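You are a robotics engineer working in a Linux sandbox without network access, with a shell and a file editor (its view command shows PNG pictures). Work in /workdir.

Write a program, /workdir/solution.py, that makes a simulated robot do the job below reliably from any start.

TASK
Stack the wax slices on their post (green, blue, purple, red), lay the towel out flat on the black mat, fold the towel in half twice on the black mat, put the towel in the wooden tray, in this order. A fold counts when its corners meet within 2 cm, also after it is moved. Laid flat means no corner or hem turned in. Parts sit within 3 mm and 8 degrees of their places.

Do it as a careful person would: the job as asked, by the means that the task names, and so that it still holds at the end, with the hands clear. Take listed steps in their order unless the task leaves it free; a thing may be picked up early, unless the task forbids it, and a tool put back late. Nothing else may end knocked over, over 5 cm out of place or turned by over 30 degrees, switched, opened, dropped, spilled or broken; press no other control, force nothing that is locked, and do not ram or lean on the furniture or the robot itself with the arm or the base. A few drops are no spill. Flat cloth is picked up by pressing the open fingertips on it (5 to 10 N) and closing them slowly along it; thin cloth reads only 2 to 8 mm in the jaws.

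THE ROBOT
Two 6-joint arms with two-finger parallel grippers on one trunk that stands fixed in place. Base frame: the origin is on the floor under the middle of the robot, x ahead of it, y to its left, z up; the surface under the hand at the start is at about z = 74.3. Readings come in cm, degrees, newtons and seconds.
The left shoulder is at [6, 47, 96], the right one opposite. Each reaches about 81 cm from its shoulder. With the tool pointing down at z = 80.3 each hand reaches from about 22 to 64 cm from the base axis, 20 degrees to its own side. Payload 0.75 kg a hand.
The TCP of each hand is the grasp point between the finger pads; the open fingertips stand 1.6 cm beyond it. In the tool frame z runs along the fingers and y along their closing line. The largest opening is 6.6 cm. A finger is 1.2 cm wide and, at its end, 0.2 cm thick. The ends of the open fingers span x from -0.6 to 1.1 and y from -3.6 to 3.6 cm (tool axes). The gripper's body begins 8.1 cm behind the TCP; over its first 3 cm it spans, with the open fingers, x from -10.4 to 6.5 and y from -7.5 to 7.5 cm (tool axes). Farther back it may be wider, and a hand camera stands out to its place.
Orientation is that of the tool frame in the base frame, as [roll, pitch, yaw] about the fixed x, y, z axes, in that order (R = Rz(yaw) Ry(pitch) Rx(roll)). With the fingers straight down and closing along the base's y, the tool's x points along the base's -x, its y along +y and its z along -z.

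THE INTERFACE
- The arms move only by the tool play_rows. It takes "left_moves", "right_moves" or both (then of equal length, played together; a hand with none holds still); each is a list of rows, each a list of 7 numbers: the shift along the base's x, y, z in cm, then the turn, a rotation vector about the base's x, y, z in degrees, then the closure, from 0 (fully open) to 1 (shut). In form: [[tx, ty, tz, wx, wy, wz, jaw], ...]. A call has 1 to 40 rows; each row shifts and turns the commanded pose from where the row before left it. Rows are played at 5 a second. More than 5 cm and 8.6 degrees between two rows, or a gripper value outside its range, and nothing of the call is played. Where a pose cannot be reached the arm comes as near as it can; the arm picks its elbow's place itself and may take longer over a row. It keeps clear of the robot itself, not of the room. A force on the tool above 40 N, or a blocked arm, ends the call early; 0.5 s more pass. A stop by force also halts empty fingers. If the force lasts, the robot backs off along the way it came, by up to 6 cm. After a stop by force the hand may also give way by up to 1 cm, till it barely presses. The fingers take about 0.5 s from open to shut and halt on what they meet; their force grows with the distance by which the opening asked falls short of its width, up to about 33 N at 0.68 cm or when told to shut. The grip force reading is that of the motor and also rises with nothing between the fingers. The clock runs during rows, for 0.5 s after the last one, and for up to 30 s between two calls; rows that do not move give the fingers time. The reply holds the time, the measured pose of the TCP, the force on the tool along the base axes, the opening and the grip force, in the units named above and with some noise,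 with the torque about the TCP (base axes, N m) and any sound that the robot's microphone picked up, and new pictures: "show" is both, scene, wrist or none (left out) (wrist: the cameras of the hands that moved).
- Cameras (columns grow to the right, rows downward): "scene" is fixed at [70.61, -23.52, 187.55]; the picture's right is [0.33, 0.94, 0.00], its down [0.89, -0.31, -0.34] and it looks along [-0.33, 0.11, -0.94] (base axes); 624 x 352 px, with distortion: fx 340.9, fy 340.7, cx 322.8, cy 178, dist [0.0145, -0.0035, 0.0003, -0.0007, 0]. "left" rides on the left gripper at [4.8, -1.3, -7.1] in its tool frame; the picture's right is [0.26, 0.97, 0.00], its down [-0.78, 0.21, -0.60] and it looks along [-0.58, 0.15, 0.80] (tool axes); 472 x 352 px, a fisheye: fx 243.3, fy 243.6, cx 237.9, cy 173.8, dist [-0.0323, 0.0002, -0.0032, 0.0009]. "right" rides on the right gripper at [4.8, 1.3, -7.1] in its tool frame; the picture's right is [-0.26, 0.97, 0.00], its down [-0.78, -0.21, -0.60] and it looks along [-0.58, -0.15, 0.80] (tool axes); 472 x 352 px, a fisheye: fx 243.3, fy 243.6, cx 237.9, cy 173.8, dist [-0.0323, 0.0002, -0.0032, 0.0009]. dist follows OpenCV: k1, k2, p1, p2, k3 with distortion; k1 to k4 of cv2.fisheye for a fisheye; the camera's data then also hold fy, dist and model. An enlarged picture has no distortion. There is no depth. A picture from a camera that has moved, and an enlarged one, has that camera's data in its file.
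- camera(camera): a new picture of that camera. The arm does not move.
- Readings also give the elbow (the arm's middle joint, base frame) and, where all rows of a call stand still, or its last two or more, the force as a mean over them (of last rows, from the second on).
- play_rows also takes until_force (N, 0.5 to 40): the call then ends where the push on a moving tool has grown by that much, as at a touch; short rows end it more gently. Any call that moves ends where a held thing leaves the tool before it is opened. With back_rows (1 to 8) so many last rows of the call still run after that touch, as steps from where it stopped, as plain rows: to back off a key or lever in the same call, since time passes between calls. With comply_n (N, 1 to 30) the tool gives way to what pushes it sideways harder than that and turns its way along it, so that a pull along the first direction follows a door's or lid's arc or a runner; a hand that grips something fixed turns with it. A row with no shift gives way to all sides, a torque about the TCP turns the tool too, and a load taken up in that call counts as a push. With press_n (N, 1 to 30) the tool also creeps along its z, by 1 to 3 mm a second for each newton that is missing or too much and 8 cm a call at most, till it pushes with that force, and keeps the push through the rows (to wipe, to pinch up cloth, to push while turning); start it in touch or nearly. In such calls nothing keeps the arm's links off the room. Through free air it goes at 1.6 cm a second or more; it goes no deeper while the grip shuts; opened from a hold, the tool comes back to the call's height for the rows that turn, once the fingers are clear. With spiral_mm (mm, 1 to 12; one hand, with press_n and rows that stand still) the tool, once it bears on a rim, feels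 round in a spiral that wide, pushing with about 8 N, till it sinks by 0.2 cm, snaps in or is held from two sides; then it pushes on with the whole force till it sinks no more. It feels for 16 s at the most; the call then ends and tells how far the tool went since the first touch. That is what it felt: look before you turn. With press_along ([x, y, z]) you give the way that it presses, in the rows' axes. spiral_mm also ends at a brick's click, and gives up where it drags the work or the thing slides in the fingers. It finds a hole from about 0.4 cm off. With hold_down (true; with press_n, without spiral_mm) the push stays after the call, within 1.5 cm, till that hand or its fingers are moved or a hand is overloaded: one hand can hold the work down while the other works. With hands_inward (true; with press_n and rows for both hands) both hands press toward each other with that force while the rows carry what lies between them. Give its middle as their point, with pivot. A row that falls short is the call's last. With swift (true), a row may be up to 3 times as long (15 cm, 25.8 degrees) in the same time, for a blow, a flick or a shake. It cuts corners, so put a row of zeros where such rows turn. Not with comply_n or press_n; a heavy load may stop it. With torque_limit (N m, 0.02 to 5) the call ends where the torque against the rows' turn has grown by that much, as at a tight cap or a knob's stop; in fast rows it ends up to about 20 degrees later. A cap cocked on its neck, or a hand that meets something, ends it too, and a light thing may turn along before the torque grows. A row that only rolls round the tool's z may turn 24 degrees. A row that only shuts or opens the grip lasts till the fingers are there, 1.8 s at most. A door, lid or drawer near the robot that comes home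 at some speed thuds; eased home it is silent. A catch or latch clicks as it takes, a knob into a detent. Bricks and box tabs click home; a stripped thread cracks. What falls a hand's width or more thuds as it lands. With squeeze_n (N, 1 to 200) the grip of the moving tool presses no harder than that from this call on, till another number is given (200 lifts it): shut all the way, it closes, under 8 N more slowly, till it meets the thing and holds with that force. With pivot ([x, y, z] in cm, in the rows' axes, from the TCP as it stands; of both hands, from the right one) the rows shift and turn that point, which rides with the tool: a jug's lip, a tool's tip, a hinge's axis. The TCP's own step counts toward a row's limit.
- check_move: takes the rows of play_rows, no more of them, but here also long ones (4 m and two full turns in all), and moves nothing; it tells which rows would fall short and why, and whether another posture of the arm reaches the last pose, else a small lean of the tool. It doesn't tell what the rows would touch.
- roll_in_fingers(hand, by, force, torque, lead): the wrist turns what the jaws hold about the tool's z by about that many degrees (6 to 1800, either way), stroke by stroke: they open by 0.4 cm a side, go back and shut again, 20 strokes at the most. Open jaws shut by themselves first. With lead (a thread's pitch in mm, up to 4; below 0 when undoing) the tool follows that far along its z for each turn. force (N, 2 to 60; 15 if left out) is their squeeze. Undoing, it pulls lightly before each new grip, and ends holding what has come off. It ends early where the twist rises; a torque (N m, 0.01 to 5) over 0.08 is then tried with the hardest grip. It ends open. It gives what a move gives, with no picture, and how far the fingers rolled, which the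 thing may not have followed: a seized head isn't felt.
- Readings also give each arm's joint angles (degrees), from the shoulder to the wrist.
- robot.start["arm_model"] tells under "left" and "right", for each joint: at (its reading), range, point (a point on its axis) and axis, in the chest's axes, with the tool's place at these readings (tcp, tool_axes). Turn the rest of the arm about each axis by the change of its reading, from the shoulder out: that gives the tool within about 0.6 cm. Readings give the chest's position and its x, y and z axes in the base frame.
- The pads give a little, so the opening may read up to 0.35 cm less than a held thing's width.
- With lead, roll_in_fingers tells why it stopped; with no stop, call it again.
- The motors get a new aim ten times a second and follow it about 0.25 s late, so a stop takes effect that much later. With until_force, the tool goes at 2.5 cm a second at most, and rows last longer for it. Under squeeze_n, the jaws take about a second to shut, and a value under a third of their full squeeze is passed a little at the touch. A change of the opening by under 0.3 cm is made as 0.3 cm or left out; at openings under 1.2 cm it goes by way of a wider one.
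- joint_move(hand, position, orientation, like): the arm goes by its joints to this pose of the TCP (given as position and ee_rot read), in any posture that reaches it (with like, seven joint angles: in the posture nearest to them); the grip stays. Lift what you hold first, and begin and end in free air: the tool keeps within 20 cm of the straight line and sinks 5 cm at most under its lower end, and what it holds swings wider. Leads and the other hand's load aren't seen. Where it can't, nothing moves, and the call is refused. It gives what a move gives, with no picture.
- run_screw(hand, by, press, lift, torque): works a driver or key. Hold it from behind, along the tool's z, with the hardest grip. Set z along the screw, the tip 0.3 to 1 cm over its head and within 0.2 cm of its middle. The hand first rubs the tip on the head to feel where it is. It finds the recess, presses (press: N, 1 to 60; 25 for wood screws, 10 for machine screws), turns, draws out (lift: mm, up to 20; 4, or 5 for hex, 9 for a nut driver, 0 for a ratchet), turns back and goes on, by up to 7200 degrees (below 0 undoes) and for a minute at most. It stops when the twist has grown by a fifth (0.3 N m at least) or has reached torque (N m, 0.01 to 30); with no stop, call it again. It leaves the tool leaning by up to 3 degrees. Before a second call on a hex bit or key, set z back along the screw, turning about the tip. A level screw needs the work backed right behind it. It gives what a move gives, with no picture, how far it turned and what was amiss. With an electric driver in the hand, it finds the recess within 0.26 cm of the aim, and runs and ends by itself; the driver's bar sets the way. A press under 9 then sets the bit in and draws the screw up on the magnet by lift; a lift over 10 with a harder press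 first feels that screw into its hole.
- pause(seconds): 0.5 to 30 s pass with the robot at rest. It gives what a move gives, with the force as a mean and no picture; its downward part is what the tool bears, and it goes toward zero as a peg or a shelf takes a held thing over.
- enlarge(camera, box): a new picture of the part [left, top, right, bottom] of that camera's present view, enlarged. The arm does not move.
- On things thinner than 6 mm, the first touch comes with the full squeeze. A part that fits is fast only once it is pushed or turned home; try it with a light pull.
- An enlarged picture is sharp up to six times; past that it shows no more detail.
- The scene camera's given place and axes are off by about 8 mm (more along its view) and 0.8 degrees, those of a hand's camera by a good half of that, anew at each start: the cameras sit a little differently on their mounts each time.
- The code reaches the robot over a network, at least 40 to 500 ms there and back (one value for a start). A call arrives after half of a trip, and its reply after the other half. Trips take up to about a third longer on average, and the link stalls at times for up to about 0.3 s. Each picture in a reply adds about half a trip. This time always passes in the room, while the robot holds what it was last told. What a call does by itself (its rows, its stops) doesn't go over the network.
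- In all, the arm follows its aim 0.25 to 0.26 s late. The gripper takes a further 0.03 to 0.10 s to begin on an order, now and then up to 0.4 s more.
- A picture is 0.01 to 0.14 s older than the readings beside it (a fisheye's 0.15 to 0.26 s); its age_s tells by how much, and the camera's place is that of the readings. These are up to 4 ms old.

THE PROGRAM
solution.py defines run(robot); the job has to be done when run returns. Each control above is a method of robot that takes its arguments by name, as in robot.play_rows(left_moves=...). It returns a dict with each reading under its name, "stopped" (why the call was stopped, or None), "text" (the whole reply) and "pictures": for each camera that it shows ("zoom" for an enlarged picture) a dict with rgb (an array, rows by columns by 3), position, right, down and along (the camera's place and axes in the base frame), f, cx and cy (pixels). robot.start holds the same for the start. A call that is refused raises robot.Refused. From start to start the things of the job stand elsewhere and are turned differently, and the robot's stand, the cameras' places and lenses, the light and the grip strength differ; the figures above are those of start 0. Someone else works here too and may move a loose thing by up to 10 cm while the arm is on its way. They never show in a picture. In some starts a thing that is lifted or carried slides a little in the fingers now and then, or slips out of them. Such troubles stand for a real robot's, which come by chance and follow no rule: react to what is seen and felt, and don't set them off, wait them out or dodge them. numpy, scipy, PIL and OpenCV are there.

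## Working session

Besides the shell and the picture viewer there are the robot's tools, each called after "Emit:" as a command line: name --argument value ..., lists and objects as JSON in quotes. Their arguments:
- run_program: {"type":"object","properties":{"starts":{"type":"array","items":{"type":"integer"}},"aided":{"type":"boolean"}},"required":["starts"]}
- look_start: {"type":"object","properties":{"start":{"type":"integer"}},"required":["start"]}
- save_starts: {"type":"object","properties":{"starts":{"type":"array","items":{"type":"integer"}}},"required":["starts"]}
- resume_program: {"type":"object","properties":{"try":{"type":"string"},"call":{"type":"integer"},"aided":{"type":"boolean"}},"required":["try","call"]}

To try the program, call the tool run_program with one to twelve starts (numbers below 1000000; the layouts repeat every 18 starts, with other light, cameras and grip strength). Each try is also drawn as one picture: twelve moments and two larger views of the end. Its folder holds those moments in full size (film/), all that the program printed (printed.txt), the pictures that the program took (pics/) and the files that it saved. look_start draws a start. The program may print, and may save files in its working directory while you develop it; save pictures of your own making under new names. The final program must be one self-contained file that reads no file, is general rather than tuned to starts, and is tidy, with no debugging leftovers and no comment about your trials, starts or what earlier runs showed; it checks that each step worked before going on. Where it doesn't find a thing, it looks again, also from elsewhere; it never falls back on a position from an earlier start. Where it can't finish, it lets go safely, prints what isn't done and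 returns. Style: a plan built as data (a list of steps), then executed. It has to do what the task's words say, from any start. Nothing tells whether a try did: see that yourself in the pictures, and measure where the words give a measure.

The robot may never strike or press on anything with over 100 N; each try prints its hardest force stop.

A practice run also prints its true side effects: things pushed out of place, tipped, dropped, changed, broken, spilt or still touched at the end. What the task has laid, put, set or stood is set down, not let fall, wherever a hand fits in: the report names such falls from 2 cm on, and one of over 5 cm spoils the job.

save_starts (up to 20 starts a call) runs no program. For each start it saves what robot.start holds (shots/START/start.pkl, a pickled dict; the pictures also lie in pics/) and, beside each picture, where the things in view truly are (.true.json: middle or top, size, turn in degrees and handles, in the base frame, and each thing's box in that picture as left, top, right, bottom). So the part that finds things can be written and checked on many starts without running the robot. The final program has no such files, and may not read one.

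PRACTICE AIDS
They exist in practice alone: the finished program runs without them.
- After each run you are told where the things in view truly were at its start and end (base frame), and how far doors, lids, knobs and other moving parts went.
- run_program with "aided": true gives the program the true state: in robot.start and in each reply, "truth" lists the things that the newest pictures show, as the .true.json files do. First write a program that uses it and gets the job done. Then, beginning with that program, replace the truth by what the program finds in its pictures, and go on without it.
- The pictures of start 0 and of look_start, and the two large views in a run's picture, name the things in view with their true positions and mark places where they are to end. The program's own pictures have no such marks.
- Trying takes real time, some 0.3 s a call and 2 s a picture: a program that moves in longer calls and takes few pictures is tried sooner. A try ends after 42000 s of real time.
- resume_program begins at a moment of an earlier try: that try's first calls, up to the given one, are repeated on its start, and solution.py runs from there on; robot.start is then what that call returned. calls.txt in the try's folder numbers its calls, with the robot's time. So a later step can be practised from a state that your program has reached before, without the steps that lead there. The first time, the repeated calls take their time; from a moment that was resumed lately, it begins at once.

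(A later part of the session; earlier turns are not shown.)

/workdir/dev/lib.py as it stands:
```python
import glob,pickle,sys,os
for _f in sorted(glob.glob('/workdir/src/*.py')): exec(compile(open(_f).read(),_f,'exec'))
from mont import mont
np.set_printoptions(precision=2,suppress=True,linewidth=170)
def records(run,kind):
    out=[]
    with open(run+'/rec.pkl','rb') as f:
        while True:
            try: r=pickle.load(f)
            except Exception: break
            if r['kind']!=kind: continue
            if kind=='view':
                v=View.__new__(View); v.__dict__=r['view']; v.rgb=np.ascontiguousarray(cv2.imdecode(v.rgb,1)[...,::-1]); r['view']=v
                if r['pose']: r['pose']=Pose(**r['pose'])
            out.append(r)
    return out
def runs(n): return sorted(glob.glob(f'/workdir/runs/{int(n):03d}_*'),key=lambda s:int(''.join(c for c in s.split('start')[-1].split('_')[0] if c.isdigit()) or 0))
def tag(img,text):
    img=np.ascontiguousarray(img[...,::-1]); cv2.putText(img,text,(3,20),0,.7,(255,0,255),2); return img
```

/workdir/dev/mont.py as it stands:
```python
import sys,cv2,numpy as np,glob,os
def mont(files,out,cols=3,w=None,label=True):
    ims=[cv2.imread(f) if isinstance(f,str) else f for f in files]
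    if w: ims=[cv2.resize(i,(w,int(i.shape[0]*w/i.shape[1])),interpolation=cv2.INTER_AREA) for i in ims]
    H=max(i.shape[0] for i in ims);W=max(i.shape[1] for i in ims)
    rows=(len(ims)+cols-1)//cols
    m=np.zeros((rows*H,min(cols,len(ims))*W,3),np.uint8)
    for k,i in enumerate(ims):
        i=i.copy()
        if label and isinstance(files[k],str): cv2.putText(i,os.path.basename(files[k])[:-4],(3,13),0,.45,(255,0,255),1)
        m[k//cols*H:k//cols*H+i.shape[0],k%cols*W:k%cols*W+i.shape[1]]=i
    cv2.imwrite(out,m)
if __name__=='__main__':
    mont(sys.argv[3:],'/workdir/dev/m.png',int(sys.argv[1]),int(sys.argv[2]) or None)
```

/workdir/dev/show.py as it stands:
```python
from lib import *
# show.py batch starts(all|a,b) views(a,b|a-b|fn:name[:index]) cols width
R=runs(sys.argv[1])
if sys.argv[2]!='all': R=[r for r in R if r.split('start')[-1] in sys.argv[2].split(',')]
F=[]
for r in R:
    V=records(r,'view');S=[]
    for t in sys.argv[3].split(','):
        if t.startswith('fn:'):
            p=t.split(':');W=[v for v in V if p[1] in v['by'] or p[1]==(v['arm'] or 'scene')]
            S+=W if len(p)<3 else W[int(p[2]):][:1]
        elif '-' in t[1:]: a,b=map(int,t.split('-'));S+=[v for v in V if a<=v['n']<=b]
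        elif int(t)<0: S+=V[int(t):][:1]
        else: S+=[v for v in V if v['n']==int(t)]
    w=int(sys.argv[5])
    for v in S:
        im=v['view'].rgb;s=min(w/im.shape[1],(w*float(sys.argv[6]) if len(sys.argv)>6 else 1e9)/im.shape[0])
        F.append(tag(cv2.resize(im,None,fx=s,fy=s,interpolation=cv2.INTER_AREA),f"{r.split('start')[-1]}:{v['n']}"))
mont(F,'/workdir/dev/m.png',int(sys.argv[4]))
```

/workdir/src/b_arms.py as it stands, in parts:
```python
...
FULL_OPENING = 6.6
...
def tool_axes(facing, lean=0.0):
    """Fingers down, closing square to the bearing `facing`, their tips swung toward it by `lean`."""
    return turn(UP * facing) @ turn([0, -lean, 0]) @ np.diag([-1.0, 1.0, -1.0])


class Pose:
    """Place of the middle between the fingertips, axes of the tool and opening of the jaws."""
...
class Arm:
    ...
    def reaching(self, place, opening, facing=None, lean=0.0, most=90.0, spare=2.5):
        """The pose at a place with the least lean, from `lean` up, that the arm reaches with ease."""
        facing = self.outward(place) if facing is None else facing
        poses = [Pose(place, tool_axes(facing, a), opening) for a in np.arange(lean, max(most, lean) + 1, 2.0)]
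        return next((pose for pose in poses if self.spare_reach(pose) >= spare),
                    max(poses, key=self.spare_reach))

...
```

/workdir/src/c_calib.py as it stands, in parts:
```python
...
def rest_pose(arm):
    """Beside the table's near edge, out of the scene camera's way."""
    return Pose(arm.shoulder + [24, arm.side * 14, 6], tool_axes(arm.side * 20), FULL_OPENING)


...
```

Emit:
run_program --starts '[0,1,2,3,4,5,6,7,8,9,11,16]' --aided true

```text
start 0: the program ran to its end; ended at 73 s after 37 calls; force stops 0; side effects: tw towel is still touched; picture: runs/007_start0/film.png
truly, at the start (base frame, cm): stepped ring post middle [26.9, 22.3, 78.7], turned 158.0 degrees; wax ring slice middle [36.7, 22.1, 74.6], turned -35.0 degrees; wax ring slice middle [36.1, 31.9, 74.6], turned -65.0 degrees; wax ring slice middle [40.1, 39.3, 74.6], turned 171.0 degrees; wax ring slice middle [28.0, 38.2, 74.6], turned -97.0 degrees; towel middle [58.0, 34.2, 76.0], its own corners [[52.7, 45.3, 78.3], [48.8, 29.0, 79.6], [64.9, 23.2, 78.2], [69.0, 41.7, 74.7]], 38% lying open; black mat top [48.5, -5.0, 74.3], turned -90.0 degrees; wooden tray top [48.5, -46.0, 74.5], turned -98.0 degrees; washing tub middle [58.2, 34.2, 76.5], turned -101.0 degrees
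truly, at the end (base frame, cm): stepped ring post middle [26.9, 22.3, 78.7], turned 158.0 degrees; wax ring slice middle [36.7, 22.1, 74.6], turned -35.0 degrees; wax ring slice middle [36.1, 31.9, 74.6], turned -65.0 degrees; wax ring slice middle [40.1, 39.3, 74.6], turned 171.0 degrees; towel middle [42.8, 3.1, 79.4], its own corners [[45.1, 17.8, 96.6], [36.7, 4.4, 77.0], [36.3, -12.1, 74.6], [37.1, -4.1, 74.6]], 31% lying open; black mat top [48.5, -5.0, 74.3], turned -90.0 degrees; wooden tray top [48.5, -46.0, 74.5], turned -98.0 degrees; washing tub middle [58.2, 34.4, 76.5], turned -101.0 degrees; wooden tray middle [48.5, -46.0, 75.2], turned -98.0 degrees

start 1: the program ran to its end; ended at 71 s after 37 calls; force stops 6, the hardest at 54 N; side effects: tw towel is still touched; picture: runs/007_start1/film.png
truly, at the start (base frame, cm): stepped ring post middle [40.6, 28.2, 78.7], turned 93.0 degrees; wax ring slice middle [38.7, 52.4, 74.6], turned 159.0 degrees; wax ring slice middle [34.0, 38.8, 74.6], turned -140.0 degrees; wax ring slice middle [35.9, 46.5, 74.6], turned 55.0 degrees; wax ring slice middle [42.6, 42.0, 74.6], turned 164.0 degrees; towel middle [65.2, 38.6, 76.0], its own corners [[54.7, 45.0, 78.3], [60.4, 29.2, 79.6], [77.0, 33.1, 78.2], [70.4, 50.8, 74.7]], 38% lying open; black mat top [53.5, 0.0, 74.3], turned -90.0 degrees; wooden tray top [47.7, -40.9, 74.5], turned -100.0 degrees
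truly, at the end (base frame, cm): stepped ring post middle [40.6, 28.2, 78.7], turned 93.0 degrees; wax ring slice middle [38.7, 52.4, 74.6], turned 159.0 degrees; wax ring slice middle [34.0, 38.8, 74.6], turned -140.0 degrees; wax ring slice middle [42.6, 42.0, 74.6], turned 164.0 degrees; towel middle [46.6, 6.9, 79.5], its own corners [[47.3, 21.5, 96.8], [37.2, 14.6, 76.3], [47.8, -14.7, 74.6], [48.3, 6.7, 74.6]], 41% lying open; black mat top [53.5, 0.0, 74.3], turned -90.0 degrees; wooden tray top [47.7, -40.9, 74.5], turned -100.0 degrees; washing tub middle [65.0, 39.9, 76.5], turned -71.0 degrees; wooden tray middle [47.7, -40.9, 75.2], turned -100.0 degrees

start 2: the program ran to its end; ended at 76 s after 37 calls; force stops 0; side effects: tw towel is still touched; picture: runs/007_start2/film.png
truly, at the start (base frame, cm): stepped ring post middle [38.9, 26.3, 78.7], turned 0.0 degrees; wax ring slice middle [45.3, 42.4, 74.6], turned 171.0 degrees; wax ring slice middle [39.1, 48.8, 74.6], turned 129.0 degrees; wax ring slice middle [30.4, 25.7, 74.6], turned -126.0 degrees; wax ring slice middle [39.8, 34.8, 74.6], turned 164.0 degrees; towel middle [62.5, 30.8, 76.0], its own corners [[55.5, 40.9, 78.3], [54.2, 24.2, 79.6], [70.9, 20.9, 78.2], [72.3, 39.8, 74.7]], 38% lying open; black mat top [53.5, -5.0, 74.3], turned -90.0 degrees; wooden tray top [50.4, -45.8, 74.5], turned -95.0 degrees
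truly, at the end (base frame, cm): stepped ring post middle [38.9, 26.3, 78.7], turned 0.0 degrees; wax ring slice middle [45.3, 42.4, 74.6], turned 171.0 degrees; wax ring slice middle [39.1, 48.8, 74.6], turned 129.0 degrees; wax ring slice middle [30.4, 25.7, 74.6], turned -126.0 degrees; wax ring slice middle [39.8, 34.8, 74.6], turned 164.0 degrees; towel middle [51.0, 11.8, 81.4], its own corners [[46.4, 20.9, 96.5], [42.4, 11.2, 77.4], [49.6, -5.2, 74.7], [43.4, 9.8, 74.6]], 27% lying open; black mat top [53.5, -5.0, 74.3], turned -90.0 degrees; wooden tray top [50.4, -45.8, 74.5], turned -95.0 degrees; washing tub middle [62.4, 31.8, 76.5], turned -94.0 degrees; wooden tray middle [50.4, -45.8, 75.2], turned -95.0 degrees

start 3: the program ran to its end; ended at 66 s after 37 calls; force stops 0; side effects: tw towel is still touched; picture: runs/007_start3/film.png
truly, at the start (base frame, cm): stepped ring post middle [32.0, 20.3, 78.7], turned -123.0 degrees; wax ring slice middle [38.8, 35.0, 74.6], turned -143.0 degrees; wax ring slice middle [27.4, 40.8, 74.6], turned -116.0 degrees; wax ring slice middle [30.6, 34.8, 74.6], turned -62.0 degrees; wax ring slice middle [34.6, 29.0, 74.6], turned 113.0 degrees; towel middle [55.2, 28.1, 76.0], its own corners [[49.0, 38.8, 78.3], [46.4, 22.2, 79.6], [62.8, 17.6, 78.2], [65.6, 36.4, 74.7]], 38% lying open; black mat top [48.5, -10.0, 74.3], turned -90.0 degrees; wooden tray top [40.7, -48.4, 74.5], turned -76.0 degrees; washing tub middle [55.4, 28.1, 76.5], turned -97.0 degrees
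truly, at the end (base frame, cm): stepped ring post middle [32.0, 20.3, 78.7], turned -123.0 degrees; wax ring slice middle [38.8, 35.0, 74.6], turned -143.0 degrees; wax ring slice middle [27.4, 40.8, 74.6], turned -116.0 degrees; wax ring slice middle [30.6, 34.8, 74.6], turned -62.0 degrees; towel middle [41.1, 4.7, 79.1], its own corners [[45.1, 18.2, 97.0], [49.6, 12.3, 74.6], [35.3, -11.2, 74.6], [33.3, -4.4, 77.3]], 35% lying open; black mat top [48.5, -10.0, 74.3], turned -90.0 degrees; wooden tray top [40.7, -48.4, 74.5], turned -76.0 degrees; washing tub middle [55.3, 28.5, 76.5], turned -97.0 degrees; wooden tray middle [40.7, -48.4, 75.2], turned -76.0 degrees

start 4: the program ran to its end; ended at 47 s after 40 calls; force stops 7, the hardest at 57 N; side effects: none; picture: runs/007_start4/film.png
truly, at the start (base frame, cm): stepped ring post middle [40.0, 40.4, 78.7], turned -20.0 degrees; wax ring slice middle [43.8, 26.2, 74.6], turned 172.0 degrees; wax ring slice middle [38.8, 30.9, 74.6], turned 81.0 degrees; wax ring slice middle [45.0, 51.4, 74.6], turned 156.0 degrees; wax ring slice middle [36.3, 51.6, 74.6], turned -17.0 degrees; towel middle [61.9, 37.8, 76.0], its own corners [[57.5, 49.3, 78.3], [52.3, 33.4, 79.6], [67.8, 26.2, 78.2], [73.5, 44.3, 74.7]], 38% lying open; black mat top [53.5, 0.0, 74.3], turned -90.0 degrees; wooden tray top [46.9, -40.7, 74.5], turned -82.0 degrees; washing tub middle [62.1, 37.8, 76.5], turned -106.0 degrees
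truly, at the end (base frame, cm): stepped ring post middle [40.0, 40.4, 78.7], turned -20.0 degrees; wax ring slice middle [43.8, 26.2, 74.6], turned 172.0 degrees; wax ring slice middle [38.8, 30.9, 74.6], turned 81.0 degrees; wax ring slice middle [45.0, 51.4, 74.6], turned 156.0 degrees; wax ring slice middle [36.3, 51.6, 74.6], turned -17.0 degrees; towel middle [62.2, 37.3, 75.9], its own corners [[55.8, 48.0, 78.4], [53.0, 30.8, 79.7], [69.9, 26.6, 77.9], [72.7, 45.4, 74.7]], 38% lying open; black mat top [53.5, 0.0, 74.3], turned -90.0 degrees; wooden tray top [46.9, -40.7, 74.5], turned -82.0 degrees; washing tub middle [62.2, 37.3, 76.5], turned -97.0 degrees; wooden tray middle [46.9, -40.7, 75.2], turned -82.0 degrees; red tape gun middle [49.9, 83.5, 76.9], turned 10.0 degrees

start 5: the program ran to its end; ended at 92 s after 48 calls; force stops 0; side effects: tw towel is still touched; picture: runs/007_start5/film.png
truly, at the start (base frame, cm): stepped ring post middle [41.0, 26.3, 78.7], turned -98.0 degrees; wax ring slice middle [41.2, 39.4, 74.6], turned 124.0 degrees; wax ring slice middle [35.3, 46.8, 74.6], turned -45.0 degrees; wax ring slice middle [32.5, 24.1, 74.6], turned -74.0 degrees; wax ring slice middle [34.5, 34.7, 74.6], turned -5.0 degrees; towel middle [61.3, 33.6, 76.0], its own corners [[52.9, 42.6, 78.3], [54.1, 25.9, 79.6], [71.1, 25.1, 78.2], [69.7, 44.0, 74.7]], 38% lying open; black mat top [53.5, -5.0, 74.3], turned -90.0 degrees; wooden tray top [45.5, -45.1, 74.5], turned -105.0 degrees; washing tub middle [61.5, 33.7, 76.5], turned -84.0 degrees
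truly, at the end (base frame, cm): stepped ring post middle [41.0, 26.3, 78.7], turned -98.0 degrees; wax ring slice middle [41.2, 39.4, 74.6], turned 124.0 degrees; wax ring slice middle [35.3, 46.8, 74.6], turned -45.0 degrees; wax ring slice middle [32.5, 24.1, 74.6], turned -74.0 degrees; wax ring slice middle [34.5, 34.7, 74.6], turned -5.0 degrees; towel middle [55.1, -4.2, 76.0], its own corners [[56.6, 19.0, 77.1], [64.1, -3.4, 74.6], [56.9, -22.5, 75.7], [53.8, -16.0, 76.8]], 34% lying open; black mat top [53.5, -5.0, 74.3], turned -90.0 degrees; wooden tray top [45.5, -45.1, 74.5], turned -105.0 degrees; wooden tray middle [45.5, -45.1, 75.2], turned -105.0 degrees; red tape gun middle [49.9, 78.5, 76.9], turned 10.0 degrees

start 6: the program ran to its end; ended at 76 s after 37 calls; force stops 0; side effects: tw towel is still touched; picture: runs/007_start6/film.png
truly, at the start (base frame, cm): stepped ring post middle [34.8, 27.1, 78.7], turned -86.0 degrees; wax ring slice middle [38.7, 43.4, 74.6], turned 118.0 degrees; wax ring slice middle [30.4, 45.9, 74.6], turned -50.0 degrees; wax ring slice middle [38.3, 37.3, 74.6], turned 42.0 degrees; wax ring slice middle [26.5, 22.1, 74.6], turned 29.0 degrees; towel middle [54.8, 32.9, 76.0], its own corners [[47.0, 42.4, 78.3], [47.1, 25.6, 79.6], [64.0, 23.7, 78.2], [63.8, 42.7, 74.7]], 38% lying open; black mat top [48.5, -5.0, 74.3], turned -90.0 degrees; wooden tray top [46.3, -43.2, 74.5], turned -86.0 degrees; washing tub middle [55.0, 32.9, 76.5], turned -88.0 degrees
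truly, at the end (base frame, cm): stepped ring post middle [34.8, 27.1, 78.7], turned -86.0 degrees; wax ring slice middle [38.7, 43.4, 74.6], turned 118.0 degrees; wax ring slice middle [38.3, 37.3, 74.6], turned 42.0 degrees; wax ring slice middle [26.5, 22.1, 74.6], turned 29.0 degrees; towel middle [40.5, 3.6, 78.8], its own corners [[45.3, 17.8, 96.4], [30.0, 11.0, 75.6], [45.2, -8.6, 74.6], [36.4, -1.6, 74.6]], 38% lying open; black mat top [48.5, -5.0, 74.3], turned -90.0 degrees; wooden tray top [46.3, -43.2, 74.5], turned -86.0 degrees; washing tub middle [54.9, 33.2, 76.5], turned -88.0 degrees; wooden tray middle [46.3, -43.2, 75.2], turned -86.0 degrees

start 7: the program ran to its end; ended at 97 s after 62 calls; force stops 0; side effects: tw towel is still touched; picture: runs/007_start7/film.png
truly, at the start (base frame, cm): stepped ring post middle [28.7, 19.0, 78.7], turned -78.0 degrees; wax ring slice middle [34.4, 41.5, 74.6], turned 149.0 degrees; wax ring slice middle [37.3, 30.6, 74.6], turned -170.0 degrees; wax ring slice middle [31.5, 33.7, 74.6], turned -9.0 degrees; wax ring slice middle [39.8, 22.0, 74.6], turned -68.0 degrees; towel middle [56.2, 27.8, 76.0], its own corners [[50.4, 38.6, 78.3], [47.3, 22.1, 79.6], [63.6, 17.0, 78.2], [66.9, 35.7, 74.7]], 38% lying open; black mat top [48.5, -10.0, 74.3], turned -90.0 degrees; wooden tray top [53.3, -49.6, 74.5], turned -71.0 degrees; washing tub middle [56.4, 27.8, 76.5], turned -99.0 degrees; red tape gun middle [44.9, 73.5, 76.9], turned 10.0 degrees
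truly, at the end (base frame, cm): stepped ring post middle [28.7, 19.0, 78.7], turned -78.0 degrees; wax ring slice middle [34.4, 41.5, 74.6], turned 149.0 degrees; wax ring slice middle [37.3, 30.6, 74.6], turned -170.0 degrees; wax ring slice middle [31.5, 33.7, 74.6], turned -9.0 degrees; wax ring slice middle [39.8, 22.0, 74.6], turned -68.0 degrees; towel middle [50.1, -2.4, 75.1], its own corners [[50.2, 18.1, 77.7], [31.5, -0.1, 75.1], [55.1, -23.6, 77.9], [43.8, -1.4, 74.6]], 66% lying open; black mat top [48.5, -10.0, 74.3], turned -90.0 degrees; wooden tray top [53.3, -49.6, 74.5], turned -71.0 degrees; wooden tray middle [53.3, -49.6, 75.2], turned -71.0 degrees; red tape gun middle [44.9, 73.5, 76.9], turned 10.0 degrees

start 8: the program ran to its end; ended at 46 s after 40 calls; force stops 9, the hardest at 55 N; side effects: none; picture: runs/007_start8/film.png
truly, at the start (base frame, cm): stepped ring post middle [34.1, 28.8, 78.7], turned -85.0 degrees; wax ring slice middle [28.9, 42.5, 74.6], turned 179.0 degrees; wax ring slice middle [38.4, 51.4, 74.6], turned 84.0 degrees; wax ring slice middle [34.7, 40.7, 74.6], turned -142.0 degrees; wax ring slice middle [30.6, 50.2, 74.6], turned 107.0 degrees; towel middle [54.2, 36.4, 76.0], its own corners [[45.7, 45.3, 78.3], [47.1, 28.6, 79.6], [64.2, 28.0, 78.2], [62.4, 46.9, 74.7]], 38% lying open; black mat top [48.5, 0.0, 74.3], turned -90.0 degrees; wooden tray top [43.8, -38.3, 74.5], turned -90.0 degrees; washing tub middle [54.4, 36.4, 76.5], turned -83.0 degrees
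truly, at the end (base frame, cm): stepped ring post middle [34.1, 28.8, 78.7], turned -85.0 degrees; wax ring slice middle [28.9, 42.5, 74.6], turned 179.0 degrees; wax ring slice middle [38.4, 51.4, 74.6], turned 84.0 degrees; wax ring slice middle [34.7, 40.7, 74.6], turned -142.0 degrees; wax ring slice middle [30.6, 50.2, 74.6], turned 107.0 degrees; towel middle [58.2, 35.4, 76.0], its own corners [[49.4, 44.1, 78.4], [51.2, 27.1, 79.6], [68.3, 27.2, 78.0], [66.3, 46.0, 74.7]], 38% lying open; black mat top [48.5, 0.0, 74.3], turned -90.0 degrees; wooden tray top [43.8, -38.3, 74.5], turned -90.0 degrees; washing tub middle [58.3, 35.4, 76.5], turned -82.0 degrees; wooden tray middle [43.8, -38.3, 75.2], turned -90.0 degrees; red tape gun middle [44.9, 83.5, 76.9], turned 10.0 degrees

start 9: the program ran to its end; ended at 90 s after 55 calls; force stops 0; side effects: tw towel is still touched; picture: runs/007_start9/film.png
truly, at the start (base frame, cm): stepped ring post middle [30.8, 18.9, 78.7], turned -132.0 degrees; wax ring slice middle [38.1, 30.1, 74.6], turned -156.0 degrees; wax ring slice middle [30.9, 28.8, 74.6], turned 58.0 degrees; wax ring slice middle [34.5, 39.4, 74.6], turned 14.0 degrees; wax ring slice middle [27.7, 34.8, 74.6], turned 117.0 degrees; towel middle [55.3, 30.0, 76.0], its own corners [[49.2, 40.7, 78.3], [46.4, 24.2, 79.6], [62.8, 19.4, 78.2], [65.8, 38.1, 74.7]], 38% lying open; black mat top [48.5, -10.0, 74.3], turned -90.0 degrees; wooden tray top [46.7, -50.5, 74.5], turned -104.0 degrees; washing tub middle [55.5, 30.0, 76.5], turned -98.0 degrees
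truly, at the end (base frame, cm): stepped ring post middle [30.8, 18.9, 78.7], turned -132.0 degrees; wax ring slice middle [38.1, 30.1, 74.6], turned -156.0 degrees; wax ring slice middle [30.9, 28.8, 74.6], turned 58.0 degrees; wax ring slice middle [34.5, 39.4, 74.6], turned 14.0 degrees; wax ring slice middle [27.7, 34.8, 74.6], turned 117.0 degrees; towel middle [49.5, -6.0, 75.3], its own corners [[51.0, 11.5, 75.4], [39.6, -12.8, 75.4], [39.3, -21.3, 74.6], [38.9, 6.9, 74.6]], 57% lying open; black mat top [48.5, -10.0, 74.3], turned -90.0 degrees; wooden tray top [46.7, -50.5, 74.5], turned -104.0 degrees; wooden tray middle [46.7, -50.5, 75.2], turned -104.0 degrees; red tape gun middle [44.9, 73.5, 76.9], turned 10.0 degrees

start 11: the program ran to its end; ended at 105 s after 62 calls; force stops 5, the hardest at 59 N; side effects: tw towel is still touched; picture: runs/007_start11/film.png
truly, at the start (base frame, cm): stepped ring post middle [45.0, 28.4, 78.7], turned -83.0 degrees; wax ring slice middle [49.3, 47.6, 74.6], turned 131.0 degrees; wax ring slice middle [41.1, 38.4, 74.6], turned 164.0 degrees; wax ring slice middle [38.9, 48.8, 74.6], turned 139.0 degrees; wax ring slice middle [46.8, 40.9, 74.6], turned -125.0 degrees; towel middle [67.8, 37.3, 76.0], its own corners [[59.1, 45.9, 78.3], [60.8, 29.3, 79.6], [77.9, 29.1, 78.2], [75.7, 47.9, 74.7]], 38% lying open; black mat top [58.5, 0.0, 74.3], turned -90.0 degrees; wooden tray top [56.5, -41.0, 74.5], turned -77.0 degrees
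truly, at the end (base frame, cm): stepped ring post middle [45.0, 28.4, 78.7], turned -83.0 degrees; wax ring slice middle [49.3, 47.6, 74.6], turned 131.0 degrees; wax ring slice middle [41.1, 38.4, 74.6], turned 164.0 degrees; wax ring slice middle [38.9, 48.8, 74.6], turned 139.0 degrees; wax ring slice middle [46.8, 40.9, 74.6], turned -125.0 degrees; towel middle [55.2, 2.0, 75.3], its own corners [[56.9, 25.3, 74.4], [38.9, 4.5, 74.8], [59.5, -17.2, 76.4], [46.2, -0.1, 74.6]], 53% lying open; black mat top [58.5, 0.0, 74.3], turned -90.0 degrees; wooden tray top [56.5, -41.0, 74.5], turned -77.0 degrees; wooden tray middle [56.5, -41.0, 75.2], turned -77.0 degrees

start 16: the program ran to its end; ended at 85 s after 48 calls; force stops 0; side effects: tw towel is still touched; picture: runs/007_start16/film.png
truly, at the start (base frame, cm): stepped ring post middle [35.2, 14.2, 78.7], turned -106.0 degrees; wax ring slice middle [30.7, 31.7, 74.6], turned 166.0 degrees; wax ring slice middle [37.5, 30.2, 74.6], turned -95.0 degrees; wax ring slice middle [36.8, 23.6, 74.6], turned 153.0 degrees; wax ring slice middle [29.4, 23.0, 74.6], turned -16.0 degrees; towel middle [62.5, 21.3, 76.0], its own corners [[54.7, 30.8, 78.3], [54.8, 14.1, 79.6], [71.7, 12.2, 78.2], [71.5, 31.1, 74.7]], 38% lying open; black mat top [48.5, -15.0, 74.3], turned -90.0 degrees; wooden tray top [41.0, -54.2, 74.5], turned -84.0 degrees; washing tub middle [62.7, 21.3, 76.5], turned -88.0 degrees
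truly, at the end (base frame, cm): stepped ring post middle [35.1, 14.3, 78.7], turned -139.0 degrees; wax ring slice middle [30.7, 31.7, 74.6], turned 166.0 degrees; wax ring slice middle [37.5, 30.2, 74.6], turned -95.0 degrees; wax ring slice middle [36.8, 23.6, 74.6], turned 153.0 degrees; wax ring slice middle [29.4, 23.0, 74.6], turned -16.0 degrees; towel middle [48.9, -6.9, 75.1], its own corners [[52.4, 16.0, 74.7], [32.7, -1.7, 74.8], [53.0, -28.0, 77.3], [37.7, -11.2, 74.7]], 57% lying open; black mat top [48.5, -15.0, 74.3], turned -90.0 degrees; wooden tray top [41.0, -54.2, 74.5], turned -84.0 degrees; wooden tray middle [41.0, -54.2, 75.2], turned -84.0 degrees; red tape gun middle [44.9, 68.5, 76.9], turned 10.0 degrees
truly, parts that move: white carton right bottom flap turns from 90 (shut) to 0 (open) degrees: -0 at the start, -0 to -0 on the way, -0 at the end; white carton back bottom flap turns from 90 (shut) to 0 (open) degrees: 0 at the start, 0 to 0 on the way, 0 at the end; white carton right wall turns from 90 (shut) to 0 (open) degrees: 2 at the start, 2 to 2 on the way, 2 at the end
```

```bash
cd /workdir; grep -E "^(mat|true mat)" runs/007*/log.txt | cut -c9-80; grep -E "^(left|right)" runs/007_start[08]/log.txt | cut -c9-200
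```

```text
_start0/log.txt:mat [47.5 -4.5] [48.86 -4.46] 0.4943698002814653 [ 0.68 
_start0/log.txt:true mat [48.5, -5.0, 74.3]
_start1/log.txt:mat [53.5  0.5] [53.76 -0.63] -0.06276663108478618 [-0.1
_start1/log.txt:true mat [53.5, 0.0, 74.3]
_start11/log.txt:mat [60.  0.] [58.87  0.47] 0.10506572810174417 [-0.21 
_start11/log.txt:true mat [58.5, 0.0, 74.3]
_start16/log.txt:mat [ 48. -15.] [ 48.53 -15.42] -0.5193464784815395 [-0
_start16/log.txt:true mat [48.5, -15.0, 74.3]
_start2/log.txt:mat [52.5 -4.5] [53.82 -5.49] -0.6086829072306456 [ 1.25
_start2/log.txt:true mat [53.5, -5.0, 74.3]
_start3/log.txt:mat [50.5 -9.5] [ 48.54 -10.07] -0.4353341366961496 [ 0.
_start3/log.txt:true mat [48.5, -10.0, 74.3]
_start4/log.txt:mat [52.  -1.5] [54.07  0.52] 0.6331468916076703 [ 0.68 
_start4/log.txt:true mat [53.5, 0.0, 74.3]
_start5/log.txt:mat [53.  -5.5] [54.22 -4.64] 0.311774843992972 [ 1.2   
_start5/log.txt:true mat [53.5, -5.0, 74.3]
_start6/log.txt:mat [48.  -5.5] [48.45 -5.09] 0.3711328200526788 [-0.44 
_start6/log.txt:true mat [48.5, -5.0, 74.3]
_start7/log.txt:mat [51.  -9.5] [48.26 -9.62] -0.17655568896746865 [-0.6
_start7/log.txt:true mat [48.5, -10.0, 74.3]
_start8/log.txt:mat [49. -1.] [48.19  0.53] -0.05008650820800213 [ 0.04 
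_start8/log.txt:true mat [48.5, 0.0, 74.3]
_start9/log.txt:mat [ 48. -11.] [48.65 -9.52] 1.3950929971410289 [ 0.43 
_start9/log.txt:true mat [48.5, -10.0, 74.3]
_start0/log.txt:left [-1.03  0.59  0.26  3.44 -2.69 -3.61] [ 0.02 -0.09  0.07  0.14  0.02 -0.52]
_start0/log.txt:left [-1.08  0.49  0.23  3.85 -3.11 -4.42] [ 0.03  0.05 -0.03  0.11 -0.   -0.45]
_start0/log.txt:left [-0.88  0.61  0.26  3.1  -2.38 -5.24] [ 0.04 -0.05  0.04  0.08  0.03 -0.53]
_start0/log.txt:left [-0.9   0.67  0.24  3.27 -2.46 -4.44] [-0.02 -0.1   0.02  0.17  0.03 -0.57]
_start0/log.txt:right [-1.    1.11  0.11 -0.8  -4.49  2.42] [ 0.06  0.08  0.01 -0.07 -0.06 -0.28]
_start0/log.txt:right [-1.33  1.02  0.23 -1.01 -4.9   2.68] [-0.04 -0.09 -0.02 -0.01 -0.35 -0.76]
_start0/log.txt:right [-1.02  1.1   0.13 -0.81 -4.24  3.54] [-0.04  0.09  0.03 -0.22  0.02 -0.59]
_start0/log.txt:right [-0.99  1.01  0.06 -0.69 -4.48  2.87] [-0.09  0.11 -0.03  0.03 -0.08 -0.43]
_start8/log.txt:left [ 0.18 -3.96  0.24 -1.87  0.41 -5.12] [-0.19 -1.35  0.15  0.06  0.07 -1.86]
_start8/log.txt:left [ 0.39 -4.42 -0.44 -2.73 -1.71 -3.65] [ 0.34 -1.86 -0.58 -1.51 -2.17 -0.46]
_start8/log.txt:left [-0.12 -1.42 -0.04 -1.12  1.23 -2.8 ] [-0.14  1.13 -0.18  0.52  0.54  0.24]
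_start8/log.txt:left [-0.03 -1.15  0.83 -1.52  0.94 -0.67] [-0.01  1.39  0.7   0.2   0.13  2.65]
_start8/log.txt:right [ 0.27 -1.36  0.57  1.3   2.28  0.7 ] [ 0.12  0.04  0.1  -0.01  0.09 -0.07]
_start8/log.txt:right [ 0.28 -1.54  0.4   1.32  1.91  0.17] [-0.05 -0.16 -0.07  0.09  0.05  0.13]
_start8/log.txt:right [ 0.18 -1.24  0.42  1.25  2.03 -0.17] [-0.07  0.08 -0.01  0.02 -0.06  0.15]
_start8/log.txt:right [ 0.2  -1.33  0.55  1.32  2.36  0.3 ] [ 0.05  0.02  0.12 -0.    0.17  0.07]
```

```bash
cd /workdir; grep -E "stopped" runs/007*/log.txt | cut -c19-130,175-420 | head -12; head -8 runs/007_start8/log.txt | cut -c1-200; python3 - <<'E'
import sys,glob
sys.path.insert(0,'dev')
from mont import mont
mont(sorted(glob.glob('runs/007_start8/film/*.png'))[:4]+sorted(glob.glob('runs/007_start8/pics/*scene.png'))[1:]+sorted(glob.glob('runs/007_start6/pics/*scene.png'))[1:],'dev/m.png',3)
E
```

```text
g.txt:  #1 t=4.1 rt=8 l n=16 at [ 30.08  60.45 102.36] f=19 l=0 err [ 0.08 -0.56  0.36 -0.09 -0.35 -0.7 ] F [-0.1, the hardest at 52 N', 'stopped in row 16 (right hand): the force on the tool passed its limit at 52 N (the readings are from after the stop); the commanded pose is now the measured one']
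g.txt:  #1 t=4.1 rt=8 r n=16 at [ 29.93 -56.52 102.58] f=-19 l=4 err [-0.07  4.47  0.58  4.34  0.27  0.94] F [2. the hardest at 52 N', 'stopped in row 16 (right hand): the force on the tool passed its limit at 52 N (the readings are from after the stop); the commanded pose is now the measured one']
g.txt:  #3 t=7.6 rt=17 l n=17 at [ 39.54  28.95 101.37] f=-20 l=4 err [-5.39 20.06  2.07  0.91  2.4  24.65] F [ : 2, the hardest at 52 N', 'stopped in row 11 (right hand): the force on the tool passed its limit at 41 N (the readings are from after the stop); the commanded pose is now the measured one']
g.txt:  #3 t=7.6 rt=17 r n=17 at [ 29.76 -56.38 102.7 ] f=-18 l=5 err [-0.24  4.61  0.7   4.91  1.37  1.89] F [1, the hardest at 52 N', 'stopped in row 11 (right hand): the force on the tool passed its limit at 41 N (the readings are from after the stop); the commanded pose is now the measured one']
g.txt:  #5 t=9.6 rt=22 l n=9 at [44.13 15.61 97.68] f=-25 l=13 err [-2.94  8.81  3.38  3.08  5.95  4.09] F [ 7.1, the hardest at 52 N', 'stopped in row 6 (right hand): the force on the tool passed its limit at 41 N (the readings are from after the stop); the commanded pose is now the measured one']
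g.txt:  #5 t=9.6 rt=22 r n=9 at [ 29.68 -56.32 102.79] f=-18 l=6 err [-0.32  4.67  0.79  5.29  1.91  2.56] F [0. the hardest at 52 N', 'stopped in row 6 (right hand): the force on the tool passed its limit at 41 N (the readings are from after the stop); the commanded pose is now the measured one']
g.txt:  #7 t=11.4 rt=27 l n=8 at [41.99 13.92 93.97] f=-43 l=6 err [ 0.63  1.53  4.67 -4.07 -3.71 11.49] F [ 7.9, the hardest at 52 N', 'stopped in row 5 (right hand): the force on the tool passed its limit at 42 N (the readings are from after the stop); the commanded pose is now the measured one']
g.txt:  #7 t=11.4 rt=27 r n=8 at [ 29.76 -56.3  102.84] f=-18 l=6 err [-0.24  4.69  0.84  5.48  2.16  2.55] F [2, the hardest at 52 N', 'stopped in row 5 (right hand): the force on the tool passed its limit at 42 N (the readings are from after the stop); the commanded pose is now the measured one']
g.txt:  #9 t=12.8 rt=32 l n=5 at [40.87 13.92 98.07] f=-36 l=2 err [ 0.95  0.13 -0.23 -0.95 -2.03 -1.9 ] F [ 4.2, the hardest at 54 N', 'stopped in row 4 (right hand): the force on the tool passed its limit at 54 N (the readings are from after the stop); the commanded pose is now the measured one']
g.txt:  #9 t=12.8 rt=32 r n=5 at [ 29.89 -56.32 102.84] f=-18 l=6 err [-0.11  4.67  0.84  5.32  2.    2.56] F [1, the hardest at 54 N', 'stopped in row 4 (right hand): the force on the tool passed its limit at 54 N (the readings are from after the stop); the commanded pose is now the measured one']
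g.txt:  #19 t=27.9 rt=61 r n=13 at [ 30.79 -57.03 101.79] f=-15 l=3 err [ 0.75  4.03 -0.21  3.14  0.54  4.83] F ar: 6, the hardest at 54 N', 'stopped in row 13 (right hand): the force on the tool passed its limit at 40 N (the readings are from after the stop); the commanded pose is now the measured one']
g.txt:  #35 t=67.2 rt=336 r n=4 at [ 47.27 -12.37  77.28] f=88 l=2 err [-0.61 -1.38 -1.86 -1.16  1.47 -0.12] F [ar: 6, the hardest at 54 N', 'stopped in row 4 (right hand): the held thing left the tool; the commanded pose is now the measured one']
  #1 t=4.4 rt=7 l n=17 at [ 29.77  60.43 101.69] f=20 l=1 err [-0.25 -0.58 -0.31 -0.3   0.53 -0.3 ] F [ 1.1  1.8 -0.6] op 6.59 gf 0.1  ['stops so far: 1, the hardest at 55 N', 'stopped in row 17 (righ
  #1 t=4.4 rt=7 r n=17 at [ 29.96 -56.37 102.77] f=-19 l=5 err [-0.06  4.62  0.77  4.53  0.52  1.03] F [1.  2.5 4.2] op 6.59 gf 0.1  ['stops so far: 1, the hardest at 55 N', 'stopped in row 17 (right 
  #2 view 1 scene [[45.7, 45.3, 78.3], [47.1, 28.6, 79.6], [64.2, 28.0, 78.2], [62.4, 46.9, 74.7]] 0.38 79.6
  #3 t=7.7 rt=15 l n=17 at [ 36.61  29.22 101.08] f=-21 l=1 err [-4.38 21.27  1.78  0.43  0.44 27.36] F [ 7.8 -3.5  3.2] op 6.59 gf 0.1  ['stops so far: 2, the hardest at 55 N', 'stopped in row 11 (ri
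  #3 t=7.7 rt=15 r n=17 at [ 29.83 -56.32 102.84] f=-18 l=5 err [-0.19  4.67  0.84  4.82  1.41  2.09] F [0.2 1.  0.8] op 6.59 gf 0.0  ['stops so far: 2, the hardest at 55 N', 'stopped in row 11 (right
  #4 view 2 left [[45.7, 45.3, 78.3], [47.1, 28.6, 79.6], [64.2, 28.0, 78.2], [62.4, 46.9, 74.7]] 0.38 79.6
  #5 t=9.6 rt=20 l n=10 at [40.25 14.67 97.65] f=-28 l=12 err [-2.74  8.97  3.35  4.1   6.87  4.76] F [ 6.5 -5.2  1.6] op 6.59 gf 0.1  ['stops so far: 3, the hardest at 55 N', 'stopped in row 7 (right
  #5 t=9.6 rt=20 r n=10 at [ 29.83 -56.2  103.  ] f=-18 l=6 err [-0.19  4.79  1.    5.32  2.    2.56] F [2.5 1.2 3.2] op 6.59 gf 0.0  ['stops so far: 3, the hardest at 55 N', 'stopped in row 7 (right 
```

View /workdir/dev/m.png

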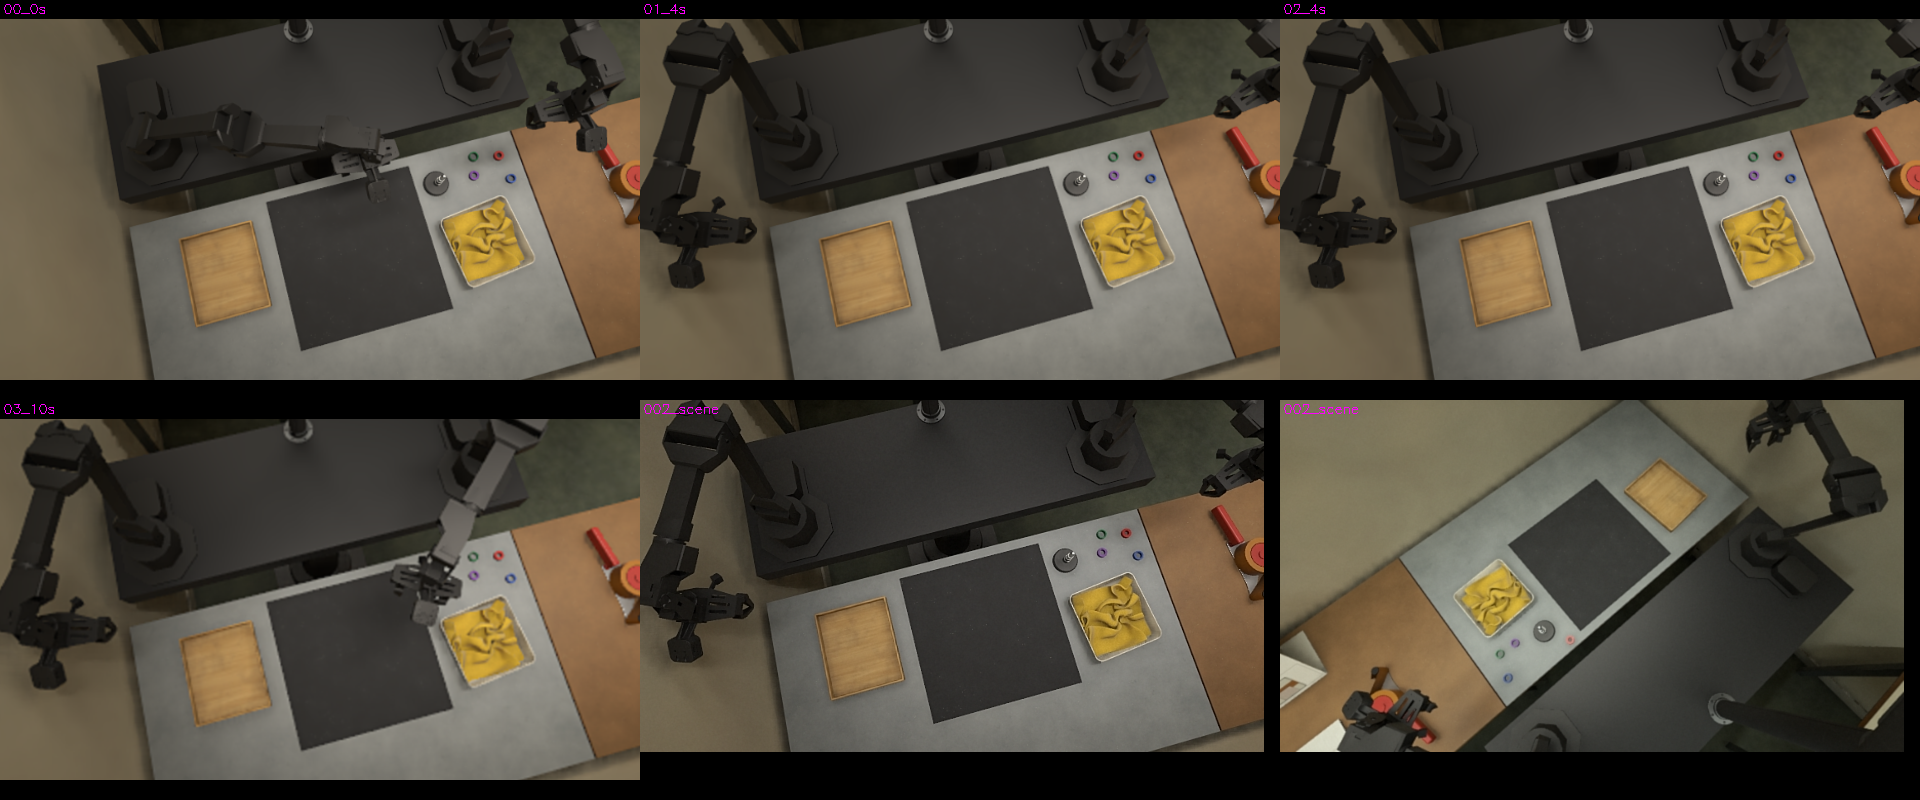

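```bash
cd /workdir; python3 - <<'E'
s=open('src/c_calib.py').read()
s=s.replace("return Pose(arm.shoulder + [24, arm.side * 14, 6], tool_axes(arm.side * 20), FULL_OPENING)","return arm.reaching(arm.shoulder + [23, 14 if arm.side > 0 else 5, 4], FULL_OPENING)")
open('src/c_calib.py','w').write(s)
E
for s in 0 2 3 6 5 7; do echo == $s; grep -E " r n=" runs/007_start$s/log.txt | grep -B1 -A1 press_n | cut -c1-170; done; python3 dev/show.py 7 0,1,2,3,6 13-16 4 480 0.62
```

```text
== 0
  #32 t=64.0 rt=274 r n=3 at [36.72 -8.36 75.7 ] f=69 l=1 err [-0.2  -0.1   1.23  0.97  1.23 -0.21] F [-1.9 -1.8  6.4] op 3.3 gf 0.1  
  #33 t=66.7 rt=289 r n=6 at [36.7  -8.42 74.53] f=69 l=2 err [-0.21 -0.16  0.07  0.92  1.37 -0.1 ] F [ 0.1 -2.3 10.2] op 0.0 gf 25.8 {'press_n': 7} 
  #35 t=68.7 rt=298 r n=4 at [36.15 -9.11 77.56] f=69 l=3 err [-0.78 -0.83 -1.25 -0.69  2.82 -0.07] F [ 0.4 -0.4 -3.7] op 0.0 gf 26.0  
== 2
  #32 t=60.9 rt=299 r n=3 at [49.31 -3.57 75.12] f=1 l=20 err [ 0.08 -0.78  0.62  0.34  0.12  0.33] F [ -8.1 -11.1   6.3] op 3.3 gf 0.1  
  #33 t=68.8 rt=367 r n=6 at [49.5  -2.71 75.1 ] f=1 l=21 err [ 0.24  0.09  0.61  1.34 -0.71  0.82] F [-4.1 -2.8 10. ] op 0.21 gf 3.5 {'press_n': 7} 
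  #35 t=71.2 rt=385 r n=4 at [48.96 -3.32 77.24] f=1 l=19 err [-0.29 -0.53 -2.18 -0.4   0.96  0.74] F [3.  4.2 0.6] op 0.0 gf 25.7  ['stopped in row 4 (right hand): the h
== 3
  #32 t=57.7 rt=249 r n=3 at [36.93 -8.78 75.36] f=-20 l=1 err [-0.09 -0.16  0.87  0.49 -0.61  0.19] F [ 0.4 -1.5  3. ] op 3.42 gf 0.1  
  #33 t=61.0 rt=267 r n=6 at [37.23 -8.63 74.79] f=-20 l=2 err [ 0.18  0.    0.31  1.07 -1.1   0.02] F [-3.9 -4.7 10.2] op 0.0 gf 21.2 {'press_n': 7} 
  #35 t=62.5 rt=275 r n=4 at [36.62 -9.36 77.63] f=-20 l=1 err [-0.42 -0.76 -1.5  -0.89  0.55  0.03] F [ 0.4  0.2 -4.1] op 0.0 gf 21.7  
== 6
  #32 t=62.4 rt=256 r n=3 at [45.39 -6.04 75.37] f=-2 l=1 err [-0.13 -0.02  0.87  0.92 -0.27  0.12] F [ 0.1 -0.4  4.2] op 3.29 gf 0.1  
  #33 t=69.9 rt=302 r n=6 at [45.59 -5.62 74.98] f=-2 l=2 err [ 0.07  0.4   0.48  1.7  -0.89  0.13] F [0.6 1.5 9.9] op 0.53 gf 4.3 {'press_n': 7} 
  #35 t=71.7 rt=314 r n=4 at [44.77 -6.5  77.09] f=-2 l=1 err [-0.77 -0.5  -2.16 -0.54  1.27  0.21] F [ 1.3  2.  -3.3] op 0.0 gf 17.9  
== 5
  #32 t=61.9 rt=232 r n=3 at [41.03 -8.85 75.32] f=72 l=2 err [-0.17 -0.08  0.83  0.39  1.83 -0.56] F [-1.  -1.   3.9] op 3.37 gf 0.0  
  #33 t=64.5 rt=247 r n=6 at [41.51 -8.82 75.  ] f=72 l=1 err [ 0.3  -0.05  0.49  1.11  0.84 -0.42] F [ 0.4 -1.2  9.4] op 0.44 gf 26.7 {'press_n': 7} 
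  #35 t=66.6 rt=259 r n=4 at [40.55 -9.46 77.7 ] f=73 l=3 err [-0.66 -0.71 -1.58 -0.94  2.85 -0.02] F [ 1.1  0.5 -3.6] op 0.44 gf 27.2  
== 7
  #46 t=67.0 rt=321 r n=3 at [50.34  4.43 75.25] f=19 l=38 err [ 0.1  -0.61  0.74  0.09  0.04  0.16] F [ -8.5 -13.5   9.6] op 3.35 gf 0.0  
  #47 t=70.5 rt=343 r n=6 at [50.25  5.61 75.26] f=20 l=39 err [-0.01  0.57  0.75  1.22 -0.39  1.33] F [-10.4 -13.3  11.9] op 0.27 gf 32.9 {'press_n': 7} 
  #49 t=72.0 rt=353 r n=4 at [49.95  4.65 76.58] f=19 l=36 err [-0.28 -0.41 -2.97 -1.4   1.47  0.88] F [ 0.6  2.4 -4.7] op 0.27 gf 33.1  
```

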